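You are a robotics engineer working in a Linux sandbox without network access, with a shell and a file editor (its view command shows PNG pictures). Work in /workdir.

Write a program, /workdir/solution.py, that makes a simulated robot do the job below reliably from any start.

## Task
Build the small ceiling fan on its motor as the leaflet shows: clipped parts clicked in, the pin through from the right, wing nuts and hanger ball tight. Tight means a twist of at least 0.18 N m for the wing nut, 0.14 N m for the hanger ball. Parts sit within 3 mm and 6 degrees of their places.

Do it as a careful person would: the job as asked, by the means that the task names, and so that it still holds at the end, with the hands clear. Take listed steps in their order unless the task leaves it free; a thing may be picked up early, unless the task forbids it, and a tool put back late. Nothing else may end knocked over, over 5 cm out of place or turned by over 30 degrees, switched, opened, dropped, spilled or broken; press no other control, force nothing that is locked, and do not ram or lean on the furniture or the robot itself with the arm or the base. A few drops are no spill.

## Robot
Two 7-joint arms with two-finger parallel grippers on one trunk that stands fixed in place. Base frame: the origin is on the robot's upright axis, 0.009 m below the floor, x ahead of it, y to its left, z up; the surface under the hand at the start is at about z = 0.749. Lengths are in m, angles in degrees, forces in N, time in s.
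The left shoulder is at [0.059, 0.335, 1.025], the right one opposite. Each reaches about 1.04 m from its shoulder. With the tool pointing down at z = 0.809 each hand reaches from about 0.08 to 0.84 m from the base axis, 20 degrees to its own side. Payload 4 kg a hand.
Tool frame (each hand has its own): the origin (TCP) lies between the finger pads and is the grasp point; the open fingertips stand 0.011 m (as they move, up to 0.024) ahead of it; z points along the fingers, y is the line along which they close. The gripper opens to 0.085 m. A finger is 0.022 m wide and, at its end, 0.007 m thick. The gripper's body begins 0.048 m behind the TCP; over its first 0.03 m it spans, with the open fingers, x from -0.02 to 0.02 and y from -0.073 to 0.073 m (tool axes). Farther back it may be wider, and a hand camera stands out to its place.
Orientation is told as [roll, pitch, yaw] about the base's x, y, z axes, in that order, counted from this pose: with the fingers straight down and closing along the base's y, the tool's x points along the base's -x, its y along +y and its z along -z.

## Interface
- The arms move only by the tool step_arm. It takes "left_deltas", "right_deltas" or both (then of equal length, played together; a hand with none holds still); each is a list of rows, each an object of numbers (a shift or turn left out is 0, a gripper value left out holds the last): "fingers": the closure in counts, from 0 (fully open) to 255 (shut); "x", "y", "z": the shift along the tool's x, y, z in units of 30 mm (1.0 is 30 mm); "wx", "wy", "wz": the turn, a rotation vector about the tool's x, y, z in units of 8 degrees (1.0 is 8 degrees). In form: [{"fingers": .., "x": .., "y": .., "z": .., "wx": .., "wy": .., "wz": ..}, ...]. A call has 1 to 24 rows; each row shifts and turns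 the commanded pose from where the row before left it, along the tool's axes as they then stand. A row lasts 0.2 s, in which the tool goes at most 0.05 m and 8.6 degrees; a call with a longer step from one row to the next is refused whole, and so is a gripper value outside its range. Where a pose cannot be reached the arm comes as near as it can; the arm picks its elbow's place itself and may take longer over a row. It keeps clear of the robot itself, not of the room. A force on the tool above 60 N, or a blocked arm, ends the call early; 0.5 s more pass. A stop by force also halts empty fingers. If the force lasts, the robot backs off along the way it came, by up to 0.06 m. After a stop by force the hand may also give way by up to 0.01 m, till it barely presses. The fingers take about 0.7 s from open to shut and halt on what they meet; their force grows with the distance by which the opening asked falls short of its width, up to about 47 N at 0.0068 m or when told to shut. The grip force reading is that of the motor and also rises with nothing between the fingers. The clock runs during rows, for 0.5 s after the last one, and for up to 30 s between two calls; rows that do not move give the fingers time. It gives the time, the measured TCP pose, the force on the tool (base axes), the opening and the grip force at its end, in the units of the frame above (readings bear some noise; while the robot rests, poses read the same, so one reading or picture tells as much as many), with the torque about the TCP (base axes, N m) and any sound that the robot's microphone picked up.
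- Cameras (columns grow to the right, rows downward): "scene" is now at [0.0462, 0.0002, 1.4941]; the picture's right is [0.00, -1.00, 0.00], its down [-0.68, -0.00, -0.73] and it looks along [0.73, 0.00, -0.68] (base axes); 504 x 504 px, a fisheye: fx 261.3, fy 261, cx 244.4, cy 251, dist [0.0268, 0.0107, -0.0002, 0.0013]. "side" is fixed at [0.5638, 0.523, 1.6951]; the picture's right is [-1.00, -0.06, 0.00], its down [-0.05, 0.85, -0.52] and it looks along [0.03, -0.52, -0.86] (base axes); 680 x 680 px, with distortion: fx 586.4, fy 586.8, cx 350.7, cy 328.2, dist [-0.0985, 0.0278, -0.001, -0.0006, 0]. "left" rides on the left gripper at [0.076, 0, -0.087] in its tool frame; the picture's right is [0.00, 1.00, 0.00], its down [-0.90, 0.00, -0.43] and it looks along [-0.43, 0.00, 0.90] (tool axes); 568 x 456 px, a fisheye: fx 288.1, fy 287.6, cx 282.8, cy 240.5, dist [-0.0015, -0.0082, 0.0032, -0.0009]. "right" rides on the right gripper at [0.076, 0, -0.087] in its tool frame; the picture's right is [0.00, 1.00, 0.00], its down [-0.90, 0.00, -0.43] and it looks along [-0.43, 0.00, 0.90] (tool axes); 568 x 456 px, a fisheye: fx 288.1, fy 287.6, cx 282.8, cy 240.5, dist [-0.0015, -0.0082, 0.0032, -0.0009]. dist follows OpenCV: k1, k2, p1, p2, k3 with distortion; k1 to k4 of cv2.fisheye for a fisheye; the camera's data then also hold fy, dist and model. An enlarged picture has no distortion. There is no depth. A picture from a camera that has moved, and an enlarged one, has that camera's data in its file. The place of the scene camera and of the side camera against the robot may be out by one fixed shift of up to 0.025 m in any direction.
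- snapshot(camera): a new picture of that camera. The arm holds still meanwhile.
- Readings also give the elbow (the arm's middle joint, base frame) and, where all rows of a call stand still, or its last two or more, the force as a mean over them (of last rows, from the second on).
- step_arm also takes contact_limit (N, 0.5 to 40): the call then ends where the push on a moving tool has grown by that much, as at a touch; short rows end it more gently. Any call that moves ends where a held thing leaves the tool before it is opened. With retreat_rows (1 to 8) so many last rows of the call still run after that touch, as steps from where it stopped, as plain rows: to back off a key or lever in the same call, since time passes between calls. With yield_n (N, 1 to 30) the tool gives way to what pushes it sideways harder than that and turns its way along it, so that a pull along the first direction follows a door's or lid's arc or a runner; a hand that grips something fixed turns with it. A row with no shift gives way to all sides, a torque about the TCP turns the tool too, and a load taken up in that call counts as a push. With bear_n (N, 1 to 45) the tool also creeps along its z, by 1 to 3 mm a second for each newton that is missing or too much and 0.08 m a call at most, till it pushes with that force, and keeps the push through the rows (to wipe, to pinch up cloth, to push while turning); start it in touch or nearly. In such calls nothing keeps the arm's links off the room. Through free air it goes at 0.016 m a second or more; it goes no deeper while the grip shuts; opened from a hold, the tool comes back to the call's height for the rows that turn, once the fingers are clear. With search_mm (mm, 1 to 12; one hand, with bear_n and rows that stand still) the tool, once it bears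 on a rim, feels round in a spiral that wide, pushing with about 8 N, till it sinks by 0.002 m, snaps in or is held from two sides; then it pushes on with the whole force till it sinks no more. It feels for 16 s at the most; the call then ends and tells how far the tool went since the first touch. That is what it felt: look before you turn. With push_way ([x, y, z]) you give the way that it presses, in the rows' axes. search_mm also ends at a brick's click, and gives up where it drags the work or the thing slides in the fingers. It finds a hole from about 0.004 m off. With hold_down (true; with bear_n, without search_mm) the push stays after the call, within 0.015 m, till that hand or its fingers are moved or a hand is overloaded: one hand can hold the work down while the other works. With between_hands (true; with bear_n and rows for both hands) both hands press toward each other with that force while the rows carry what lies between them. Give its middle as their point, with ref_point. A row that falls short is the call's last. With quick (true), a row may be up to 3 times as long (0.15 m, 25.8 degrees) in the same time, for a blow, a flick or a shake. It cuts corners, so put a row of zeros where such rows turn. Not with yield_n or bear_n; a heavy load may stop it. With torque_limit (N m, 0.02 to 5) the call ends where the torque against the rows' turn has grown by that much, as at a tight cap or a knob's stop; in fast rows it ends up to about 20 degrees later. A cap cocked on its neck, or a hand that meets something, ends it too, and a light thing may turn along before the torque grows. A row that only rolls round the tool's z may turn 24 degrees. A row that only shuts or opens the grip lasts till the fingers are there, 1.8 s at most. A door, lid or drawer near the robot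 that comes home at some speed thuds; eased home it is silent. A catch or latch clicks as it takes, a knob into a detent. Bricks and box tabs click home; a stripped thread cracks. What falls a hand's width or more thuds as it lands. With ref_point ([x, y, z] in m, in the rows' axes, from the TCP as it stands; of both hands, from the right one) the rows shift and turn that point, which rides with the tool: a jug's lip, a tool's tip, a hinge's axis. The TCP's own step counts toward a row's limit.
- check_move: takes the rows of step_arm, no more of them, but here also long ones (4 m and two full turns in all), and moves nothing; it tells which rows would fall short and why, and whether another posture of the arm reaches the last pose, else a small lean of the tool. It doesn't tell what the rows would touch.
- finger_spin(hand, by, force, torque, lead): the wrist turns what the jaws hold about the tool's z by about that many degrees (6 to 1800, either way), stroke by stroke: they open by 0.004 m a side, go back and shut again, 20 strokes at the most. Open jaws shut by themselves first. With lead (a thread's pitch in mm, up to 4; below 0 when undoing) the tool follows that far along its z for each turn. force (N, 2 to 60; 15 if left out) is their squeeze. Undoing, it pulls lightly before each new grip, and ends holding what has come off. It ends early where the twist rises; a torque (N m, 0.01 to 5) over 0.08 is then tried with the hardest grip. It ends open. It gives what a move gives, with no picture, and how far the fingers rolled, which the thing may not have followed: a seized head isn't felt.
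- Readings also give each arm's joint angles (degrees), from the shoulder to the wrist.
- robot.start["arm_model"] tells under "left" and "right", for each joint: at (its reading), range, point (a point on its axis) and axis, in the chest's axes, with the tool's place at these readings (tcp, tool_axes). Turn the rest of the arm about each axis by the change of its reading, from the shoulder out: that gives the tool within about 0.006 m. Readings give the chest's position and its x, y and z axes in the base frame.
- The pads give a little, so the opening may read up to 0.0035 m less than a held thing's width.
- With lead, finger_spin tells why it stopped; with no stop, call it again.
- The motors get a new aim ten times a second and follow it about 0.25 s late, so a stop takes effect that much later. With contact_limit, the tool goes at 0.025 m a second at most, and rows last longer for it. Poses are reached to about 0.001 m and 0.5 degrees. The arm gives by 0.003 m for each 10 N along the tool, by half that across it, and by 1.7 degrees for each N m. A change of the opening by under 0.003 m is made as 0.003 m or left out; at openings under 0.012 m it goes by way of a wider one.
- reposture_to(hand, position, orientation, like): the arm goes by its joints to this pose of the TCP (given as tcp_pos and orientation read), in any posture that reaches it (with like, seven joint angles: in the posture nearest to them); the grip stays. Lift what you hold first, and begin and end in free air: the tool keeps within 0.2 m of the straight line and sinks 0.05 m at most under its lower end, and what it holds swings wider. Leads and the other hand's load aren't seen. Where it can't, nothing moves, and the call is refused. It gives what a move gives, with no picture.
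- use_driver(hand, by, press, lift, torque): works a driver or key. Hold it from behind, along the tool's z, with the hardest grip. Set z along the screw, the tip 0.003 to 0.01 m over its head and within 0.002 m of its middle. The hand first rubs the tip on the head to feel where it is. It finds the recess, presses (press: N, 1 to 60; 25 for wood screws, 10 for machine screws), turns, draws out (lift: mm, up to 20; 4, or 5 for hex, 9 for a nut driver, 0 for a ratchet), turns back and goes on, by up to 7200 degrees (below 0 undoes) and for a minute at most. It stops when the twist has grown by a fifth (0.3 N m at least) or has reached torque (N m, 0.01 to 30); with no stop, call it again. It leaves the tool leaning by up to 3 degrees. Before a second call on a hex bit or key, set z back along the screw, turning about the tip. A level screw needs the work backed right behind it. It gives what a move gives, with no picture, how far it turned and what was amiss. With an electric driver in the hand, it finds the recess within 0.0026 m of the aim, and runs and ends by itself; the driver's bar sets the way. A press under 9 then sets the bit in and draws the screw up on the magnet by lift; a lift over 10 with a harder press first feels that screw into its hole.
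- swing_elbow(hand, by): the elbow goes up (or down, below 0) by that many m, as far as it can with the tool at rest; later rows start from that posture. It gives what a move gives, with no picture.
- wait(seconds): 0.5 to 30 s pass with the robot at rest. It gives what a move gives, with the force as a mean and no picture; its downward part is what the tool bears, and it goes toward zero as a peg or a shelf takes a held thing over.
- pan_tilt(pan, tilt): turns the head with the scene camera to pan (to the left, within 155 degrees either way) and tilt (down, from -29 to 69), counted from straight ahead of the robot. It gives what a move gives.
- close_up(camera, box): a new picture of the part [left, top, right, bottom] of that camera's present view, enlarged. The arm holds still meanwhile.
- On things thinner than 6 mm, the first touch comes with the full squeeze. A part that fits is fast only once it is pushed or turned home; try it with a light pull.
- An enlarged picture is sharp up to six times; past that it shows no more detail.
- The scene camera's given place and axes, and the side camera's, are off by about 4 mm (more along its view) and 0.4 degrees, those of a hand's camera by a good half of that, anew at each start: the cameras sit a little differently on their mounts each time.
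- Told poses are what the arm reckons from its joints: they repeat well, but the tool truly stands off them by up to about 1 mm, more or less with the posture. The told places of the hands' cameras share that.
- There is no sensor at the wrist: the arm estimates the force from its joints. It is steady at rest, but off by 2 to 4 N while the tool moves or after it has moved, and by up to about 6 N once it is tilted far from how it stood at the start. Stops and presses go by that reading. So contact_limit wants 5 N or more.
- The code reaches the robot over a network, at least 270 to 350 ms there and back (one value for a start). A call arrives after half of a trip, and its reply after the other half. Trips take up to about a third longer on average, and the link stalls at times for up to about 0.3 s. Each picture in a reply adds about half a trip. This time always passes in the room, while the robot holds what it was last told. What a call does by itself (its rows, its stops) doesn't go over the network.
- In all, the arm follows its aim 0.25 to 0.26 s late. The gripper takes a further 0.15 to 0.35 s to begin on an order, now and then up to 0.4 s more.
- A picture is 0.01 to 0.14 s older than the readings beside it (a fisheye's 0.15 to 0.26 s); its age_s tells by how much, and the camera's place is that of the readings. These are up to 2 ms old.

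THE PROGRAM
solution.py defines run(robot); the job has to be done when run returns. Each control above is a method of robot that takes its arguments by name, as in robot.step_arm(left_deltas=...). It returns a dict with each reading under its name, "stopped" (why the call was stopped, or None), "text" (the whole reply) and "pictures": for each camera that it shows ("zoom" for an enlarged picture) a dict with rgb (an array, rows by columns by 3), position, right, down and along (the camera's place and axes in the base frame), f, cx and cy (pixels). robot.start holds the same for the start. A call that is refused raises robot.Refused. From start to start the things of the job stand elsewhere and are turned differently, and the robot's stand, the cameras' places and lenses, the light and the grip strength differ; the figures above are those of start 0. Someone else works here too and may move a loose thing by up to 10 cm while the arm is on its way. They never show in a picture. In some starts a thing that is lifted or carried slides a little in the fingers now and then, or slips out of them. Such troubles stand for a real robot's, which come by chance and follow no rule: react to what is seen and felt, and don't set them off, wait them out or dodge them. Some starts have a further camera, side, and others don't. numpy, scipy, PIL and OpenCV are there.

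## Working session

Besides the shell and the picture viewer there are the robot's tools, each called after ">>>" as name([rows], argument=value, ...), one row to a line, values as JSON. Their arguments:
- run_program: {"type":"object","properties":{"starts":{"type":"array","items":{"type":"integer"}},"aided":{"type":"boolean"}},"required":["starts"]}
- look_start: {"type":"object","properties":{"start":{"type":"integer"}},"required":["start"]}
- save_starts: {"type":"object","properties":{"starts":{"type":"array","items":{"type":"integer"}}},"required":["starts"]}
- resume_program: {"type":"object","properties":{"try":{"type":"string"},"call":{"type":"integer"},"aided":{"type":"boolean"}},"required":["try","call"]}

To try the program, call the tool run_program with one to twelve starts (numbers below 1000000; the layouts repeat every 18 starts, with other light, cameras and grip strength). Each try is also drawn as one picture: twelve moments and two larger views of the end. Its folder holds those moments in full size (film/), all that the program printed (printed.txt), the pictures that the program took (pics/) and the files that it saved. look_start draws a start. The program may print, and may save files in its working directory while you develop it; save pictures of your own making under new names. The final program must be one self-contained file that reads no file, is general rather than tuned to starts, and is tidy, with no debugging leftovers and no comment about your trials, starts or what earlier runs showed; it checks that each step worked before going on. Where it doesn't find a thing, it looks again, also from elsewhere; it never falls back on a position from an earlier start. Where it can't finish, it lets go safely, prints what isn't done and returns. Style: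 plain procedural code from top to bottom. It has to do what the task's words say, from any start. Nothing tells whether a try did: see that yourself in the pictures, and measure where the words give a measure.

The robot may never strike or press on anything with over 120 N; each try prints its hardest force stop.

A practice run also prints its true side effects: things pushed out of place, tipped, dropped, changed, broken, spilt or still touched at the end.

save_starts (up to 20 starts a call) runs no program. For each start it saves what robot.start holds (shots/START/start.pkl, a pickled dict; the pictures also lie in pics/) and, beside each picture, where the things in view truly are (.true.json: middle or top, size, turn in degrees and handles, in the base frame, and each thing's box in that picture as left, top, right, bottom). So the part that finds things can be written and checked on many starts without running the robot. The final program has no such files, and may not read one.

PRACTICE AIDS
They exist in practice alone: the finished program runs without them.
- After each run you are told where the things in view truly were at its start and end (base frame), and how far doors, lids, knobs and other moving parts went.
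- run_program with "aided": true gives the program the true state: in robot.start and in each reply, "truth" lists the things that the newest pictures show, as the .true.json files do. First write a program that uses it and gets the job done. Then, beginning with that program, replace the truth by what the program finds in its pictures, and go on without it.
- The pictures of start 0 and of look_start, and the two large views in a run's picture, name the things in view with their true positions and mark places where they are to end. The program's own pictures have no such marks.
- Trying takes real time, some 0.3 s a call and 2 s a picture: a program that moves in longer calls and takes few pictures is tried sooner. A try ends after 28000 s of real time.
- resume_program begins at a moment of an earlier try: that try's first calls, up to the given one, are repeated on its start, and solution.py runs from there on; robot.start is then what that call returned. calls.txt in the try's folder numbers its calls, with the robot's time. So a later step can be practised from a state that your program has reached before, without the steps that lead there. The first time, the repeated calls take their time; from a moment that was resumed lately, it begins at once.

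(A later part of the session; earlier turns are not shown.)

View /workdir/runs/032_start16/film.png

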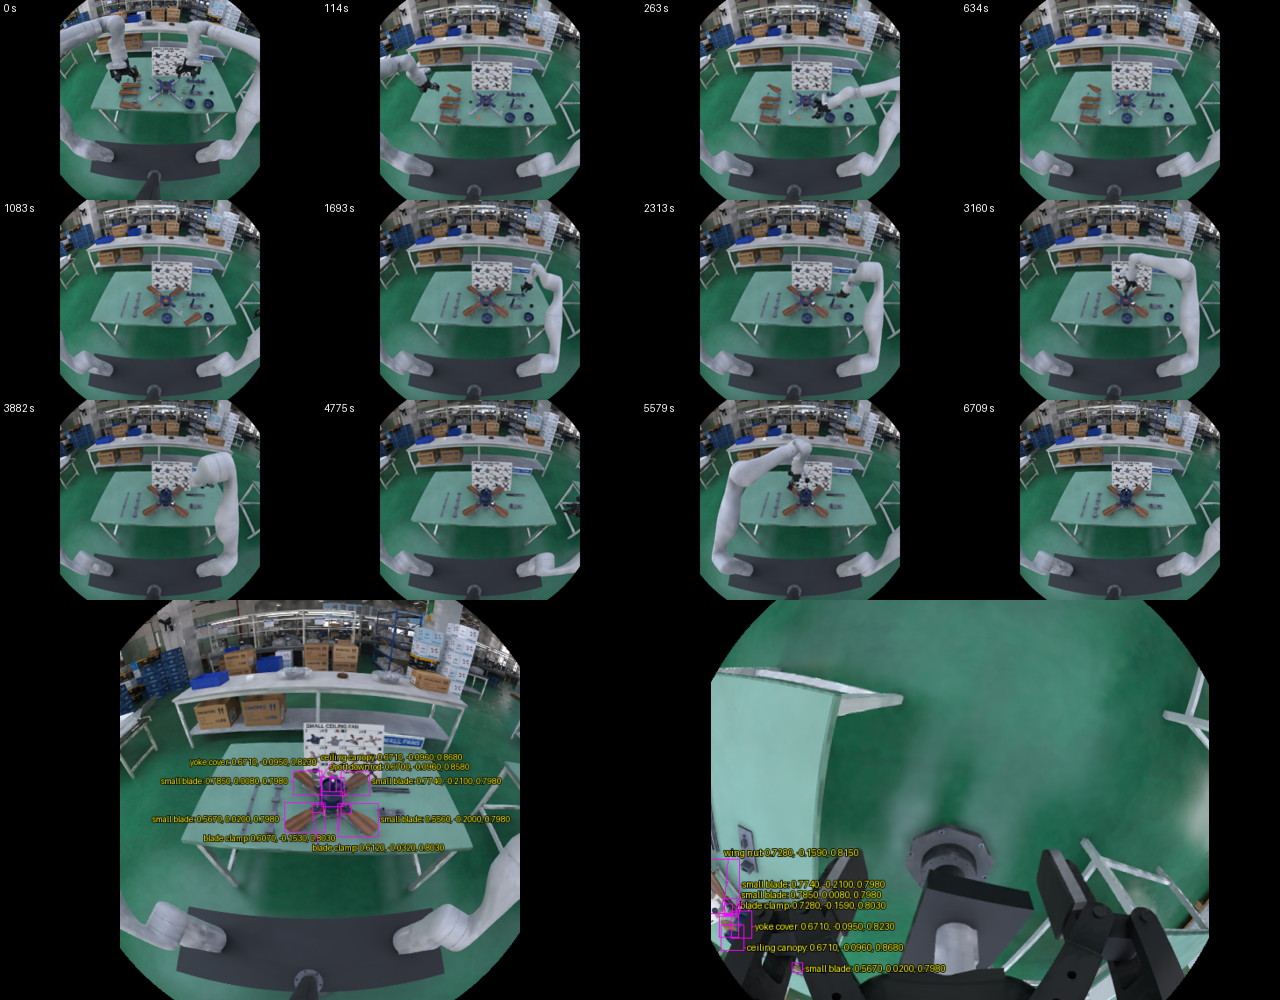

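```bash
cd /workdir; wc -l dev/p*.py dev/x_dev.py; cat S L Q K | head -80
```

```text
   246 dev/p1_core.py
    90 dev/p2_shapes.py
   176 dev/p3_models.py
   140 dev/p4_fit.py
   243 dev/p5_see.py
   323 dev/p6_move.py
   294 dev/p7_plan.py
   444 dev/p8_act.py
    65 dev/x_dev.py
  2021 total
#!/bin/bash
# S run-prefix : short summary of each start of a run
for d in $(ls -dv /workdir/runs/${1}*); do echo "## $(basename $d) fitted $(grep -c FITTED $d/log.txt) | $(tail -1 $d/printed.txt) | $(tail -1 $d/log.txt)"; grep -E "FAILED|CAUGHT|WIDE|UNTANGLE|STOPPED|thud|crack|short|Error|MISSING \([a-z]|!!!|search" $d/log.txt | grep -v "torque grew\|row 1 .*held thing" | sed "s,; the commanded pose is now the measured one,," | cut -c1-${W:-150} | head -${N:-14}; done
#!/bin/bash
# L run start [from-call to-call]: log of a try
d=/workdir/runs/${1}_start${2}; cat $d/log.txt | awk -v a=${3:-0} -v b=${4:-99999} '($1+0>=a && $1+0<=b) || $1+0==0' | grep -v "${V:-joints\|CHECKPOINT step}" | sed "s,stopped in row [0-9]* (.* hand): the force on the tool changed.*as far along as the tool got,TOUCH," | sed "s,the torque grew by the amount asked,TORQUE,; s,; the commanded pose is now the measured one,,; s,stopped in row,row,; s, {}$,,; s,  *, ,g; s,\[ ,[,g" | cut -c1-${W:-200}
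#!/bin/bash
# Q run start [from to]: terse log
V="joints\|CHECKPOINT\|   err \|stroke\|feel None\|STOPPED.*torque\|plan\|UNTANGLE\| motor \|gripped\| press \|SOUND heard snap${X:+\|$X}" W=${W:-130} /workdir/L "$@" | sed 's/^\([0-9]*\) t[0-9]* /\1 /; s/wing nut/nut/g; s/terminal block/block/g'
#!/bin/bash
# K run start cols size patterns... : sheet of kept pictures
d=/workdir/runs/${1}_start${2}; c=$3; s=$4; shift 4; cd $d; python3 /workdir/dev/sheet.py /workdir/my/a.png $c $s $(for p in "$@"; do ls k$p*.jpg; done)
```

```bash
cd /workdir; cat dev/p8_act.py
```

```text
# ---------------------------------------------------------------- taking things and putting them down

def feel_toward(hand, goal, limit=8):
    """Goes straight to the goal unless the tool meets something; gives what is left of the way."""
    way = unit((goal - tool(hand))[:3, 3])
    reply = follow(hand, line(tool(hand), goal, 10), contact_limit=limit)
    note("feel", reply["stopped"], (tool(hand) - goal)[:3, 3], read(hand, "contact_force"), extra(reply))
    return (goal - tool(hand))[:3, 3] @ way


def back_off(hand, way, distance):
    follow(hand, line(tool(hand), within_reach(hand, shift(*way * distance) @ tool(hand)), 15))


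def pinch_point(pose, width):
    return moved(pose, Z * (fingertip(width) - 5))


def frame_for(thing):
    return 25 + min(PARTS[thing["name"]]["radius"], 45)


def zoom_on_load(move):
    return zoom(move["hand"], pinch_point(tool(move["hand"]), move["width"]), frame_for(move["thing"]))


def pick(move):
    """Takes the thing, after a last look from close by, and lifts it."""
    thing, hand, width, (way, jaw) = move["thing"], move["hand"], move["width"], move["take"]
    name, planned = thing["name"], thing["pose"]
    grasp = over_bench(settled(name, planned) @ move["pose"], width)
    thing["sure"] = False
    STATE["tried"].append(grasp)
    park(other(hand))
    travel(hand, shift(*way * 70) @ grasp, [shift(*way * 30) @ grasp], jaw)
    view = zoom(hand, pinch_point(grasp, width), frame_for(thing))
    support = refit(thing, [view], (2, 2, 0.4, 1, 1, 3), 3)
    note("pick", name, hand, "lean", between(grasp[:3, 2], -Z), "support", support, "shift", (thing["pose"] - planned)[:3, 3])
    keep("pick", view, [thing])
    if support < 0.22 or gap(thing["pose"], planned)[0] > 3:
        raise Failed(f"the {name} has moved")
    move["grasp"] = grasp = over_bench(settled(name, thing["pose"]) @ move["pose"], width)
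    thing["pose"] = afloat(name, settled(name, thing["pose"]))
    reach(hand, shift(*way * 18) @ grasp, 0.6)
    if feel_toward(hand, grasp) < (2.3 if move["seats"] else 4):
        if gap(tool(hand), grasp)[0] > 0.8:
            sweep(hand, [grasp], 3)
        fingers(hand, 0)
    note("shut", (tool(hand) - grasp)[:3, 3], read(hand, "contact_force"), opening(hand), width, read(hand, "finger_force"))
    if not max(width - (4.5 if move["seats"] else 30), 1.5) < opening(hand) < width + 3:
        fingers(hand, jaw)
        back_off(hand, way, 70)
        raise Failed(f"the fingers did not get hold of the {name}")
    off_middle = moved(inverse(tool(hand)), pinch_point(grasp, width))[1]
    move["pose"], STATE["load"] = inverse(thing["pose"]) @ tool(hand) @ shift(0, off_middle), move
    back_off(hand, way, 70 if way[2] < 0.99 else 45 if name == "downrod" else 25)
    move["support"] = 0.35
    measure_load(move, zoom_on_load(move), 3)


def measure_load(move, view, looseness=1, slides=()):
    """Finds how the thing sits in the fingers; tells whether it shows there as clearly as it did before.

    Where it does not, the slides are tried: each a shift, and a turn between the pads.
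    """
    thing, hand, width = move["thing"], tool(move["hand"]), opening(move["hand"])
    model, slack = PARTS[thing["name"]]["model"], np.array([0.4, 0.3, 0.4, 1, 2, 1]) * looseness
    if width < 1.5:
        raise Failed(f"the {thing['name']} has slipped out")
    before = hand @ inverse(move["pose"])
    pose, support = fit(model, before, [view], slack, 3, hand)
    clear = support > 0.8 * move["support"] and gap(pose, before)[0] < 1.2 * looseness
    note("load", thing["name"], "" if clear else "UNCLEAR", move["support"], support, (pose - before)[:3, 3], turn_of(inverse(hand) @ pose @ move["pose"]), "w", width, len(slides))
    if slides and not clear:
        for slide, angle in slides:
            guess = shift(*slide) @ about(pinch_point(hand, width), hand[:3, 1] * angle) @ before
            slid, merit = fit(model, guess, [view], slack, 3, hand)
            pose, support = max((pose, support), (slid, merit - 0.02 - 0.002 * abs(angle)), key=second)
        clear = support > 0.72 * move["support"]
        note("WIDE", clear, support, (pose - before)[:3, 3], turn_of(inverse(hand) @ pose @ move["pose"]))
    thing["pose"] = pose if clear else before
    keep("load", view, [thing])
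    if clear:
        move.update(pose=inverse(pose) @ hand, support=support)
    return clear


def examine(move):
    """Measures the held thing afresh, in front of the nearest patch of bare bench."""
    hand, floor, start = move["hand"], STATE["bench"][2, 3], tool(move["hand"])
    points = obstacles(all_but(move["thing"]))
    heights, options = height_map(points, 5), []
    for pose in (shift(x, y, 30) @ start for x in span(240, 20) for y in span(240, 20)):
        outline = cloud_of(move["thing"]["name"], pose @ inverse(move["pose"]))[::25]
        behind = np.array([cast({"pose": pose @ MOUNT}, outline, floor + rise) for rise in (1, 25, 50)])
        cluttered = (heights(behind) > behind[..., 2]) | (abs(moved(inverse(STATE["bench"]), behind)[..., 0] - 80) > 300)
        if moved(inverse(STATE["bench"]), outline)[:, 0].mean() > -170:
            options.append((pose, 8 * cluttered.any(0).mean() + strain(hand, pose) + gap(pose, start)[0] / 100))
    travel(hand, next((pose for pose, _ in sorted(options, key=second) if room(points, pose, 85, 21) > 20), start))
    former_up = (tool(hand) @ inverse(move["grasp"]))[:3, 2]
    slides = [(slide, angle) for slide in (-Z, -3 * Z, -5 * Z, 4 * former_up, -4 * former_up) for angle in span(42, 6)]
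    if not measure_load(move, zoom_on_load(move), 1.5, slides):
        raise Failed(f"the {move['thing']['name']} has shifted in the fingers")


def let_go(move, way, jaw):
    """Opens the fingers, draws back and sees whether the thing stays as it was left."""
    hand, thing = move["hand"], move["thing"]
    left = thing["pose"] = tool(hand) @ inverse(move["pose"])
    STATE["load"] = None
    fingers(hand, jaw)
    back_off(hand, way, 30 if abs(way[2] - 0.5) > 0.49 else 70)
    view = zoom(hand, left[:3, 3], frame_for(thing))
    support = refit(thing, [view], (1.5, 1.5, 1, 2, 2, 3), 3)
    note("let go", thing["name"], support, gap(thing["pose"], left), nearest_seat(thing)[1])
    keep("left", view, [thing])
    thing["sure"] = support > 0.42 and gap(thing["pose"], left)[0] < 2.5


def set_down(move, place, way, jaw):
    hand, width = move["hand"], move["width"]
    pose = over_bench(place @ move["pose"], width)
    travel(hand, shift(*way * 70) @ pose, [shift(*way * (32 if move["thing"]["name"] == "downrod" else 14)) @ pose])
    measure_load(move, zoom_on_load(move))
    feel_toward(hand, within_reach(hand, over_bench(place @ move["pose"], width)))
    let_go(move, way, jaw)


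def put_back(move):
    """Returns what the hand holds to where it was taken from; if it is gone, it has to be looked for."""
    STATE["load"] = None
    fingers(move["hand"], 0)
    if opening(move["hand"]) < 1.5:
        STATE.update(things=all_but(move["thing"]), surveyed=False)
    else:
        STATE["load"] = move
        set_down(move, move["grasp"] @ inverse(move["pose"]), *move["take"])
        move["thing"]["sure"] = False


def drag(thing):
    """Draws a thing that cannot be taken across the bench. Fingertips that land on it press on it lightly."""
    thing["sure"] = False
    hand, (_, above, near, start, *_, end), pose = plan_drag(thing)
    park(other(hand))
    travel(hand, above, width=0)
    reach(hand, near, 1)
    feel_toward(hand, shift(0, 0, 2) @ start, 6)
    left = feel_toward(hand, shift(0, 0, -3) @ start, 6)
    press = shift(0, 0, (tool(hand) - start)[2, 3] - 3 * (left > 1))
    reply = follow(hand, line(tool(hand), press @ start) + line(press @ start, press @ end, 5), contact_limit=25)
    show(hand, reply, f"DRAG {left:.1f} {(end - start)[:3, 3]}")
    thing.update(pose=pose, handled=True)
    back_off(hand, unit(0.2 * Z - end[:3, 2]), 50)
    raise Failed(f"the {thing['name']} had to be drawn out first")


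# ---------------------------------------------------------------- fitting the parts

TIGHT = 0.3  # N m, with room for the error of the torque reading
PECKS = [(0, 0), (1.5, 0), (-1.5, 0), (0, 1.5), (0, -1.5), (3, 0), (-3, 0)]


def line_up(move):
    """Holds the part before its seat and judges both in one picture; gives the seat, and whether the part was clear."""
    name, hand, seat = move["thing"]["name"], move["hand"], move["place"]
    way, lead = way_out(name), SEATS[name][2]
    travel(hand, shift(*way * (lead + 30)) @ seat @ move["pose"], [shift(*way * (lead + 9)) @ seat @ move["pose"]])
    view = zoom(hand, seat[:3, 3] + way * lead, 70)
    clear = measure_load(move, view)
    motor, support = fit(MOTOR, STATE["motor"], [view], [1, 1, 0.5, 0.1, 0.1, 0.2], 2.5,
                         blockers=[solid_of(thing) for thing in STATE["things"]])
    note("motor", support, (motor - STATE["motor"])[:3, 3])
    return motor @ inverse(STATE["motor"]) @ seat, clear


def ease_in(hand, goal, way):
    """Pushes on gently to the goal's depth, letting the part lead sideways, while that gains; gives what is left."""
    left, before = feel_toward(hand, goal, 6), np.inf
    while 1 < left < before - 0.4:
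        left, before = feel_toward(hand, shift(*-way * left) @ tool(hand)), left
    return left


def mount(move):
    """Puts the held part on its seat. Where it catches, it is tried a little to each side, then measured anew."""
    name, hand, STATE["heard"] = move["thing"]["name"], move["hand"], ""
    way, (lead, short) = way_out(name), SEATS[name][2:]
    for attempt in range(3):
        if attempt:
            examine(move)
        seat, clear = line_up(move)
        if not clear and not attempt:
            continue
        goal, left = shift(*way * short) @ seat @ move["pose"], lead - short - 2
        across = unit(np.cross(goal[:3, 1], way))
        for peck in np.array(PECKS) @ [across, np.cross(way, across)]:
            reach(hand, shift(*way * (left + 4) + peck + move.get("sway", 0)) @ goal)
            left = ease_in(hand, shift(*peck) @ goal, way)
            if left < 3:
                return let_go(move, *move["put"])
            note("CAUGHT", name, peck, left)
        back_off(hand, way, lead - left + 10)
    raise Failed(f"the {name} does not go on")


def lean_on(hand, way, force, rest):
    """Builds up a push against the given direction, free of side load, till a snap or the force; then eases off."""
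    sunk = np.zeros(3)
    for _ in range(14):
        felt = read(hand, "contact_force") - rest
        if "snap" in STATE["heard"] or felt @ way > force - 2:
            break
        nudge = (felt - way * min(force, felt @ way + 9)) / 1.8
        reply = follow(hand, [shift(*nudge) @ tool(hand)])
        show(hand, reply, "press")
        if reply["stopped"]:
            return
        sunk += nudge
    follow(hand, line(tool(hand), shift(*-sunk) @ tool(hand), 10))


def push_home(thing, face, leans, force):
    """Presses on a face of the part with the shut fingertips."""
    (seat, distance), way = nearest_seat(thing), way_out(thing["name"])
    poses = touches(seat @ face, leans)
    hand, (pose,) = easiest(poses[:, None], between(poses[:, :3, 2], -Z) ** 0.5 / 2, 0, all_but(thing))
    before = shift(*way * (distance + 7)) @ pose
    park(other(hand))
    travel(hand, shift(0, 0, 30) @ before, width=0)
    reach(hand, before, 0.5)
    rest = read(hand, "contact_force")
    feel_toward(hand, pose, 6)
    lean_on(hand, way, force, rest)
    sweep(hand, [before, shift(0, 0, 25) @ before], 8, 15)


def click_in(thing):
    if "snap" not in STATE["heard"]:
        push_home(thing, shift(*2 * PARTS[thing["name"]]["middle"]), span(20, 4), 55)
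    if "snap" not in STATE["heard"]:
        raise Failed(f"the {thing['name']} has not clicked")


def push_through(thing):
    leans = [side * lean for side in (1, -1) for lean in range(45, 80, 5)]
    push_home(thing, shift(-14) @ turn(Y * -90), leans, min(12 + 8 * STATE["failures"], 36))


def resisted(reply):
    return "torque" in (reply["stopped"] or "")


def stays_put(hand):
    """Eases the fork and turns it on again slowly; tells whether the nut resists."""
    step(hand, [{"wz": -1.5}])
    reply = step(hand, [{"wz": 0.5}] * 14, torque_limit=TIGHT)
    show(hand, reply, "confirm")
    return resisted(reply)


def screw_nut(thing):
    """Drives the wing nut down with the fingers as a loose fork, half a turn at a time, till it is tight."""
    (seat, distance), jaw, stroke = nearest_seat(thing), 12.5, 204
    forks = np.array([shift(*thing["pose"][:3, 3] + 10 * Z) @ turn(moved(turn(Z * bearing), Y * -lean)) @ spin @ DOWN
                      @ shift(0, 0, -fingertip(jaw))
                      for lean in range(0, 18, 2) for bearing in span(90, 15) for spin in ROUND])
    rolls = np.array([turn(Z * roll) for roll in range(0, stroke + 50, 25)])
    hand, (fork, *_) = easiest(shift(0, 0, 11) @ forks[:, None] @ rolls, between(forks[:, :3, 2], -Z) / 8, jaw,
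                               all_but(thing))
    done = (heading(fork[:3, 0]) - heading(thing["pose"][:3, 1])) % 180
    park(other(hand))
    travel(hand, shift(0, 0, 20) @ fork @ turn(Z * done), width=jaw)
    for count in range(24):
        above = shift(0, 0, -min(0.4 * count, distance)) @ fork @ turn(Z * done)
        reach(hand, above, 0.9)
        if feel_toward(hand, shift(0, 0, -11) @ above) > 3:
            break
        rows = int((stroke - done) / 21) + 1
        reply = step(hand, [{"wz": (stroke - done) / rows / 8}] * rows, torque_limit=TIGHT)
        show(hand, reply, f"stroke {count}")
        thing["pose"] = (shift(*seat[:3, 3] + Z * max(distance - 0.4 * (count + 1), 0))
                         @ turn(Z * (heading(tool(hand)[:3, 1]) + stroke - 180)))
        if resisted(reply):
            tight = stays_put(hand) and stays_put(hand)
            fingers(hand, 25)
            back_off(hand, Z, 25)
            if tight:
                return
            break
        step(hand, [{"wz": -2.55} | jaws(18), {}, {"z": -11 / 30}, {}, {"wz": -2.55} | jaws(jaw)] + [{"wz": -2.55}] * 8)
        done = 0
    raise Failed("the wing nut is not yet tight")


def screw_ball(thing):
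    """Screws the ball down, a third of a turn with each new grip, till it is tight."""
    centre, width = thing["pose"][:3, 3], 40
    holds = np.array([shift(*centre) @ hold["pose"] for hold in BALL_GRIPS])
    turns = np.array([about(centre, -Z * angle) for angle in range(0, 161, 8)])
    hand, course = easiest(turns @ holds[:, None], between(holds[:, :3, 2], -Z) / 15, width + 14, all_but(thing))
    stroke = list(course[:16])
    park(other(hand))
    travel(hand, shift(0, 0, 30) @ stroke[0], width=width + 14)
    feel_toward(hand, stroke[0])
    checkpoint("at ball")
    for count in range(20):
        reach(hand, stroke[0], 0.6)
        fingers(hand, 0)
        show(hand, STATE["reading"], "gripped")
        reply = follow(hand, stroke[1:], torque_limit=TIGHT)
        show(hand, reply, f"stroke {count} {gap(tool(hand), stroke[0])[1]:.0f}")
        if resisted(reply):
            fingers(hand, width + 10)
            fingers(hand, 0)
            reply = follow(hand, [about(centre, -Z * angle) @ tool(hand) for angle in range(3, 40, 3)], torque_limit=TIGHT)
            show(hand, reply, f"confirm {gap(tool(hand), stroke[0])[1]:.0f}")
        fingers(hand, width + 14)
        if resisted(reply):
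            return back_off(hand, Z, 30)
        sweep(hand, stroke[int(gap(tool(hand), stroke[0])[1] / 8)::-1], 5)
    raise Failed("the hanger ball is not yet tight")


FASTENINGS = {"terminal block": click_in, "capacitor": click_in, "wing nut": screw_nut, "pin": push_through,
              "hanger ball": screw_ball}


def rod_sway():
    """How far the top of the fitted downrod stands off the motor's axis."""
    rod = next(thing for thing in fitted_things() if thing["name"] == "downrod")
    views = look_twice(rod)
    support = refit(rod, views, (0.5, 0.5, 0.3, 1, 1, 0.1), 3)
    note("sway", support, moved(rod["pose"], 120 * Z) - moved(STATE["motor"], 120 * Z), rod["pose"][:3, 2] * 120)
    keep("swaya", views[0], [rod]), keep("swayb", views[1], [rod])
    return (rod["pose"][:3, 2] - Z) * 120


def carry(thing, direct=True):
    """Takes the thing to its seat, or to a place from which it can get there."""
    move = plan(thing, direct)
    if np.isinf(move["cost"]):
        return drag(thing)
    if move["final"] and thing["name"] in ON_ROD:
        move["sway"] = rod_sway()
    pick(move)
    checkpoint("picked " + thing["name"], move)
    thing["handled"] = True
    if move["final"]:
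        mount(move)
    else:
        set_down(move, move["place"], *move["put"])


def advance(name):
    """Takes the next small step toward having one more part of this name fitted."""
    loose = [thing for thing in STATE["things"] if not thing["fitted"]]
    due = [thing for thing in loose if thing["name"] == name]
    if name == "blade" and STATE["failures"] < 6:
        in_the_way = [thing for thing in loose if covered(thing, free_seats(name))]
        due = [thing for thing in in_the_way if thing["name"] != name] or in_the_way or due
    if STATE["load"]:
        return put_back(STATE["load"])
    if not STATE["surveyed"]:
        return survey()
    if not due:
        STATE["surveyed"] = False
        raise Failed(f"no {name} is to be seen")
    thing = min(due, key=lambda thing: (not thing["handled"], gap(thing["pose"], STATE["motor"])[0]))
    if not thing["sure"]:
        return inspect(thing)
    if thing["name"] != name:
        return carry(thing, direct=False)
    seat, distance = nearest_seat(thing)
    if thing["fast"] and distance > 2.5:
        thing.update(sure=False, fast=np.isinf(distance))
        raise Failed(f"the {name} is not home")
    if thing["fast"] or (name not in FASTENINGS and distance < 2):
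        note("FITTED", name, (inverse(seat) @ thing["pose"])[:3, 3], between(seat[:3, 2], thing["pose"][:3, 2]), "failures", STATE["failures"])
        thing.update(pose=seat, fitted=True)
        STATE.update(failures=0, tried=[])
    elif name in FASTENINGS and distance < SEATS[name][2] - 1:
        thing["sure"] = False
        FASTENINGS[name](thing)
        thing.update(fast=True, pose=nearest_seat(thing)[0])
    else:
        carry(thing)


def prepare():
    """Finds the motor and learns which hands can work on it."""
    for hand in HANDS:
        park(hand)
    view, motors = find_motor(), {}
    for hand in HANDS[::-1]:
        try:
            motors[hand] = measure_motor(hand)
            note("motor", hand, motors[hand][:3, 3], STATE["correction"][hand][:3, 3], turn_of(STATE["correction"][hand]))
        except Failed as failure:
            print(f"The {hand} arm is left out: {failure}.")
    if not motors:
        raise Failed("neither hand could measure the motor")
    set_motor(np.mean(list(motors.values()), 0))
    STATE.update(hands=list(motors), leaflet=match_leaflet(view))


def undone():
    return [name for name in SEATS for _ in range(missing(name, fitted_things()))]


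def attempt(action, *arguments):
    try:
        action(*arguments)
    except (Failed, STATE["robot"].Refused) as failure:
        note("FAILED", action.__name__, arguments[:1] if action is advance else "", failure)
        print(f"Setback: {failure}.")
        STATE["failures"] += 1
        STATE["surveyed"] &= STATE["failures"] % 4 > 0


def assemble():
    for _ in range(600):
        if not undone() or STATE["failures"] >= 10:
            break
        if STATE["hands"]:
            attempt(advance, undone()[0])
        else:
            attempt(prepare)
        checkpoint("step")
    if STATE["load"]:
        attempt(put_back, STATE["load"])
    for hand in HANDS:
        attempt(park, hand)
    print(f"Not done: {', '.join(undone())}." if undone() else "The fan is built.")


def run(robot):
    STATE.clear()
    STATE.update(robot=robot, start=robot.start, reading=robot.start, things=[], load=None, hands=[], heard="",
                 failures=0, tried=[], surveyed=False, greens={}, correction={hand: np.eye(4) for hand in HANDS},
                 random=np.random.default_rng(0))
    assemble()
```

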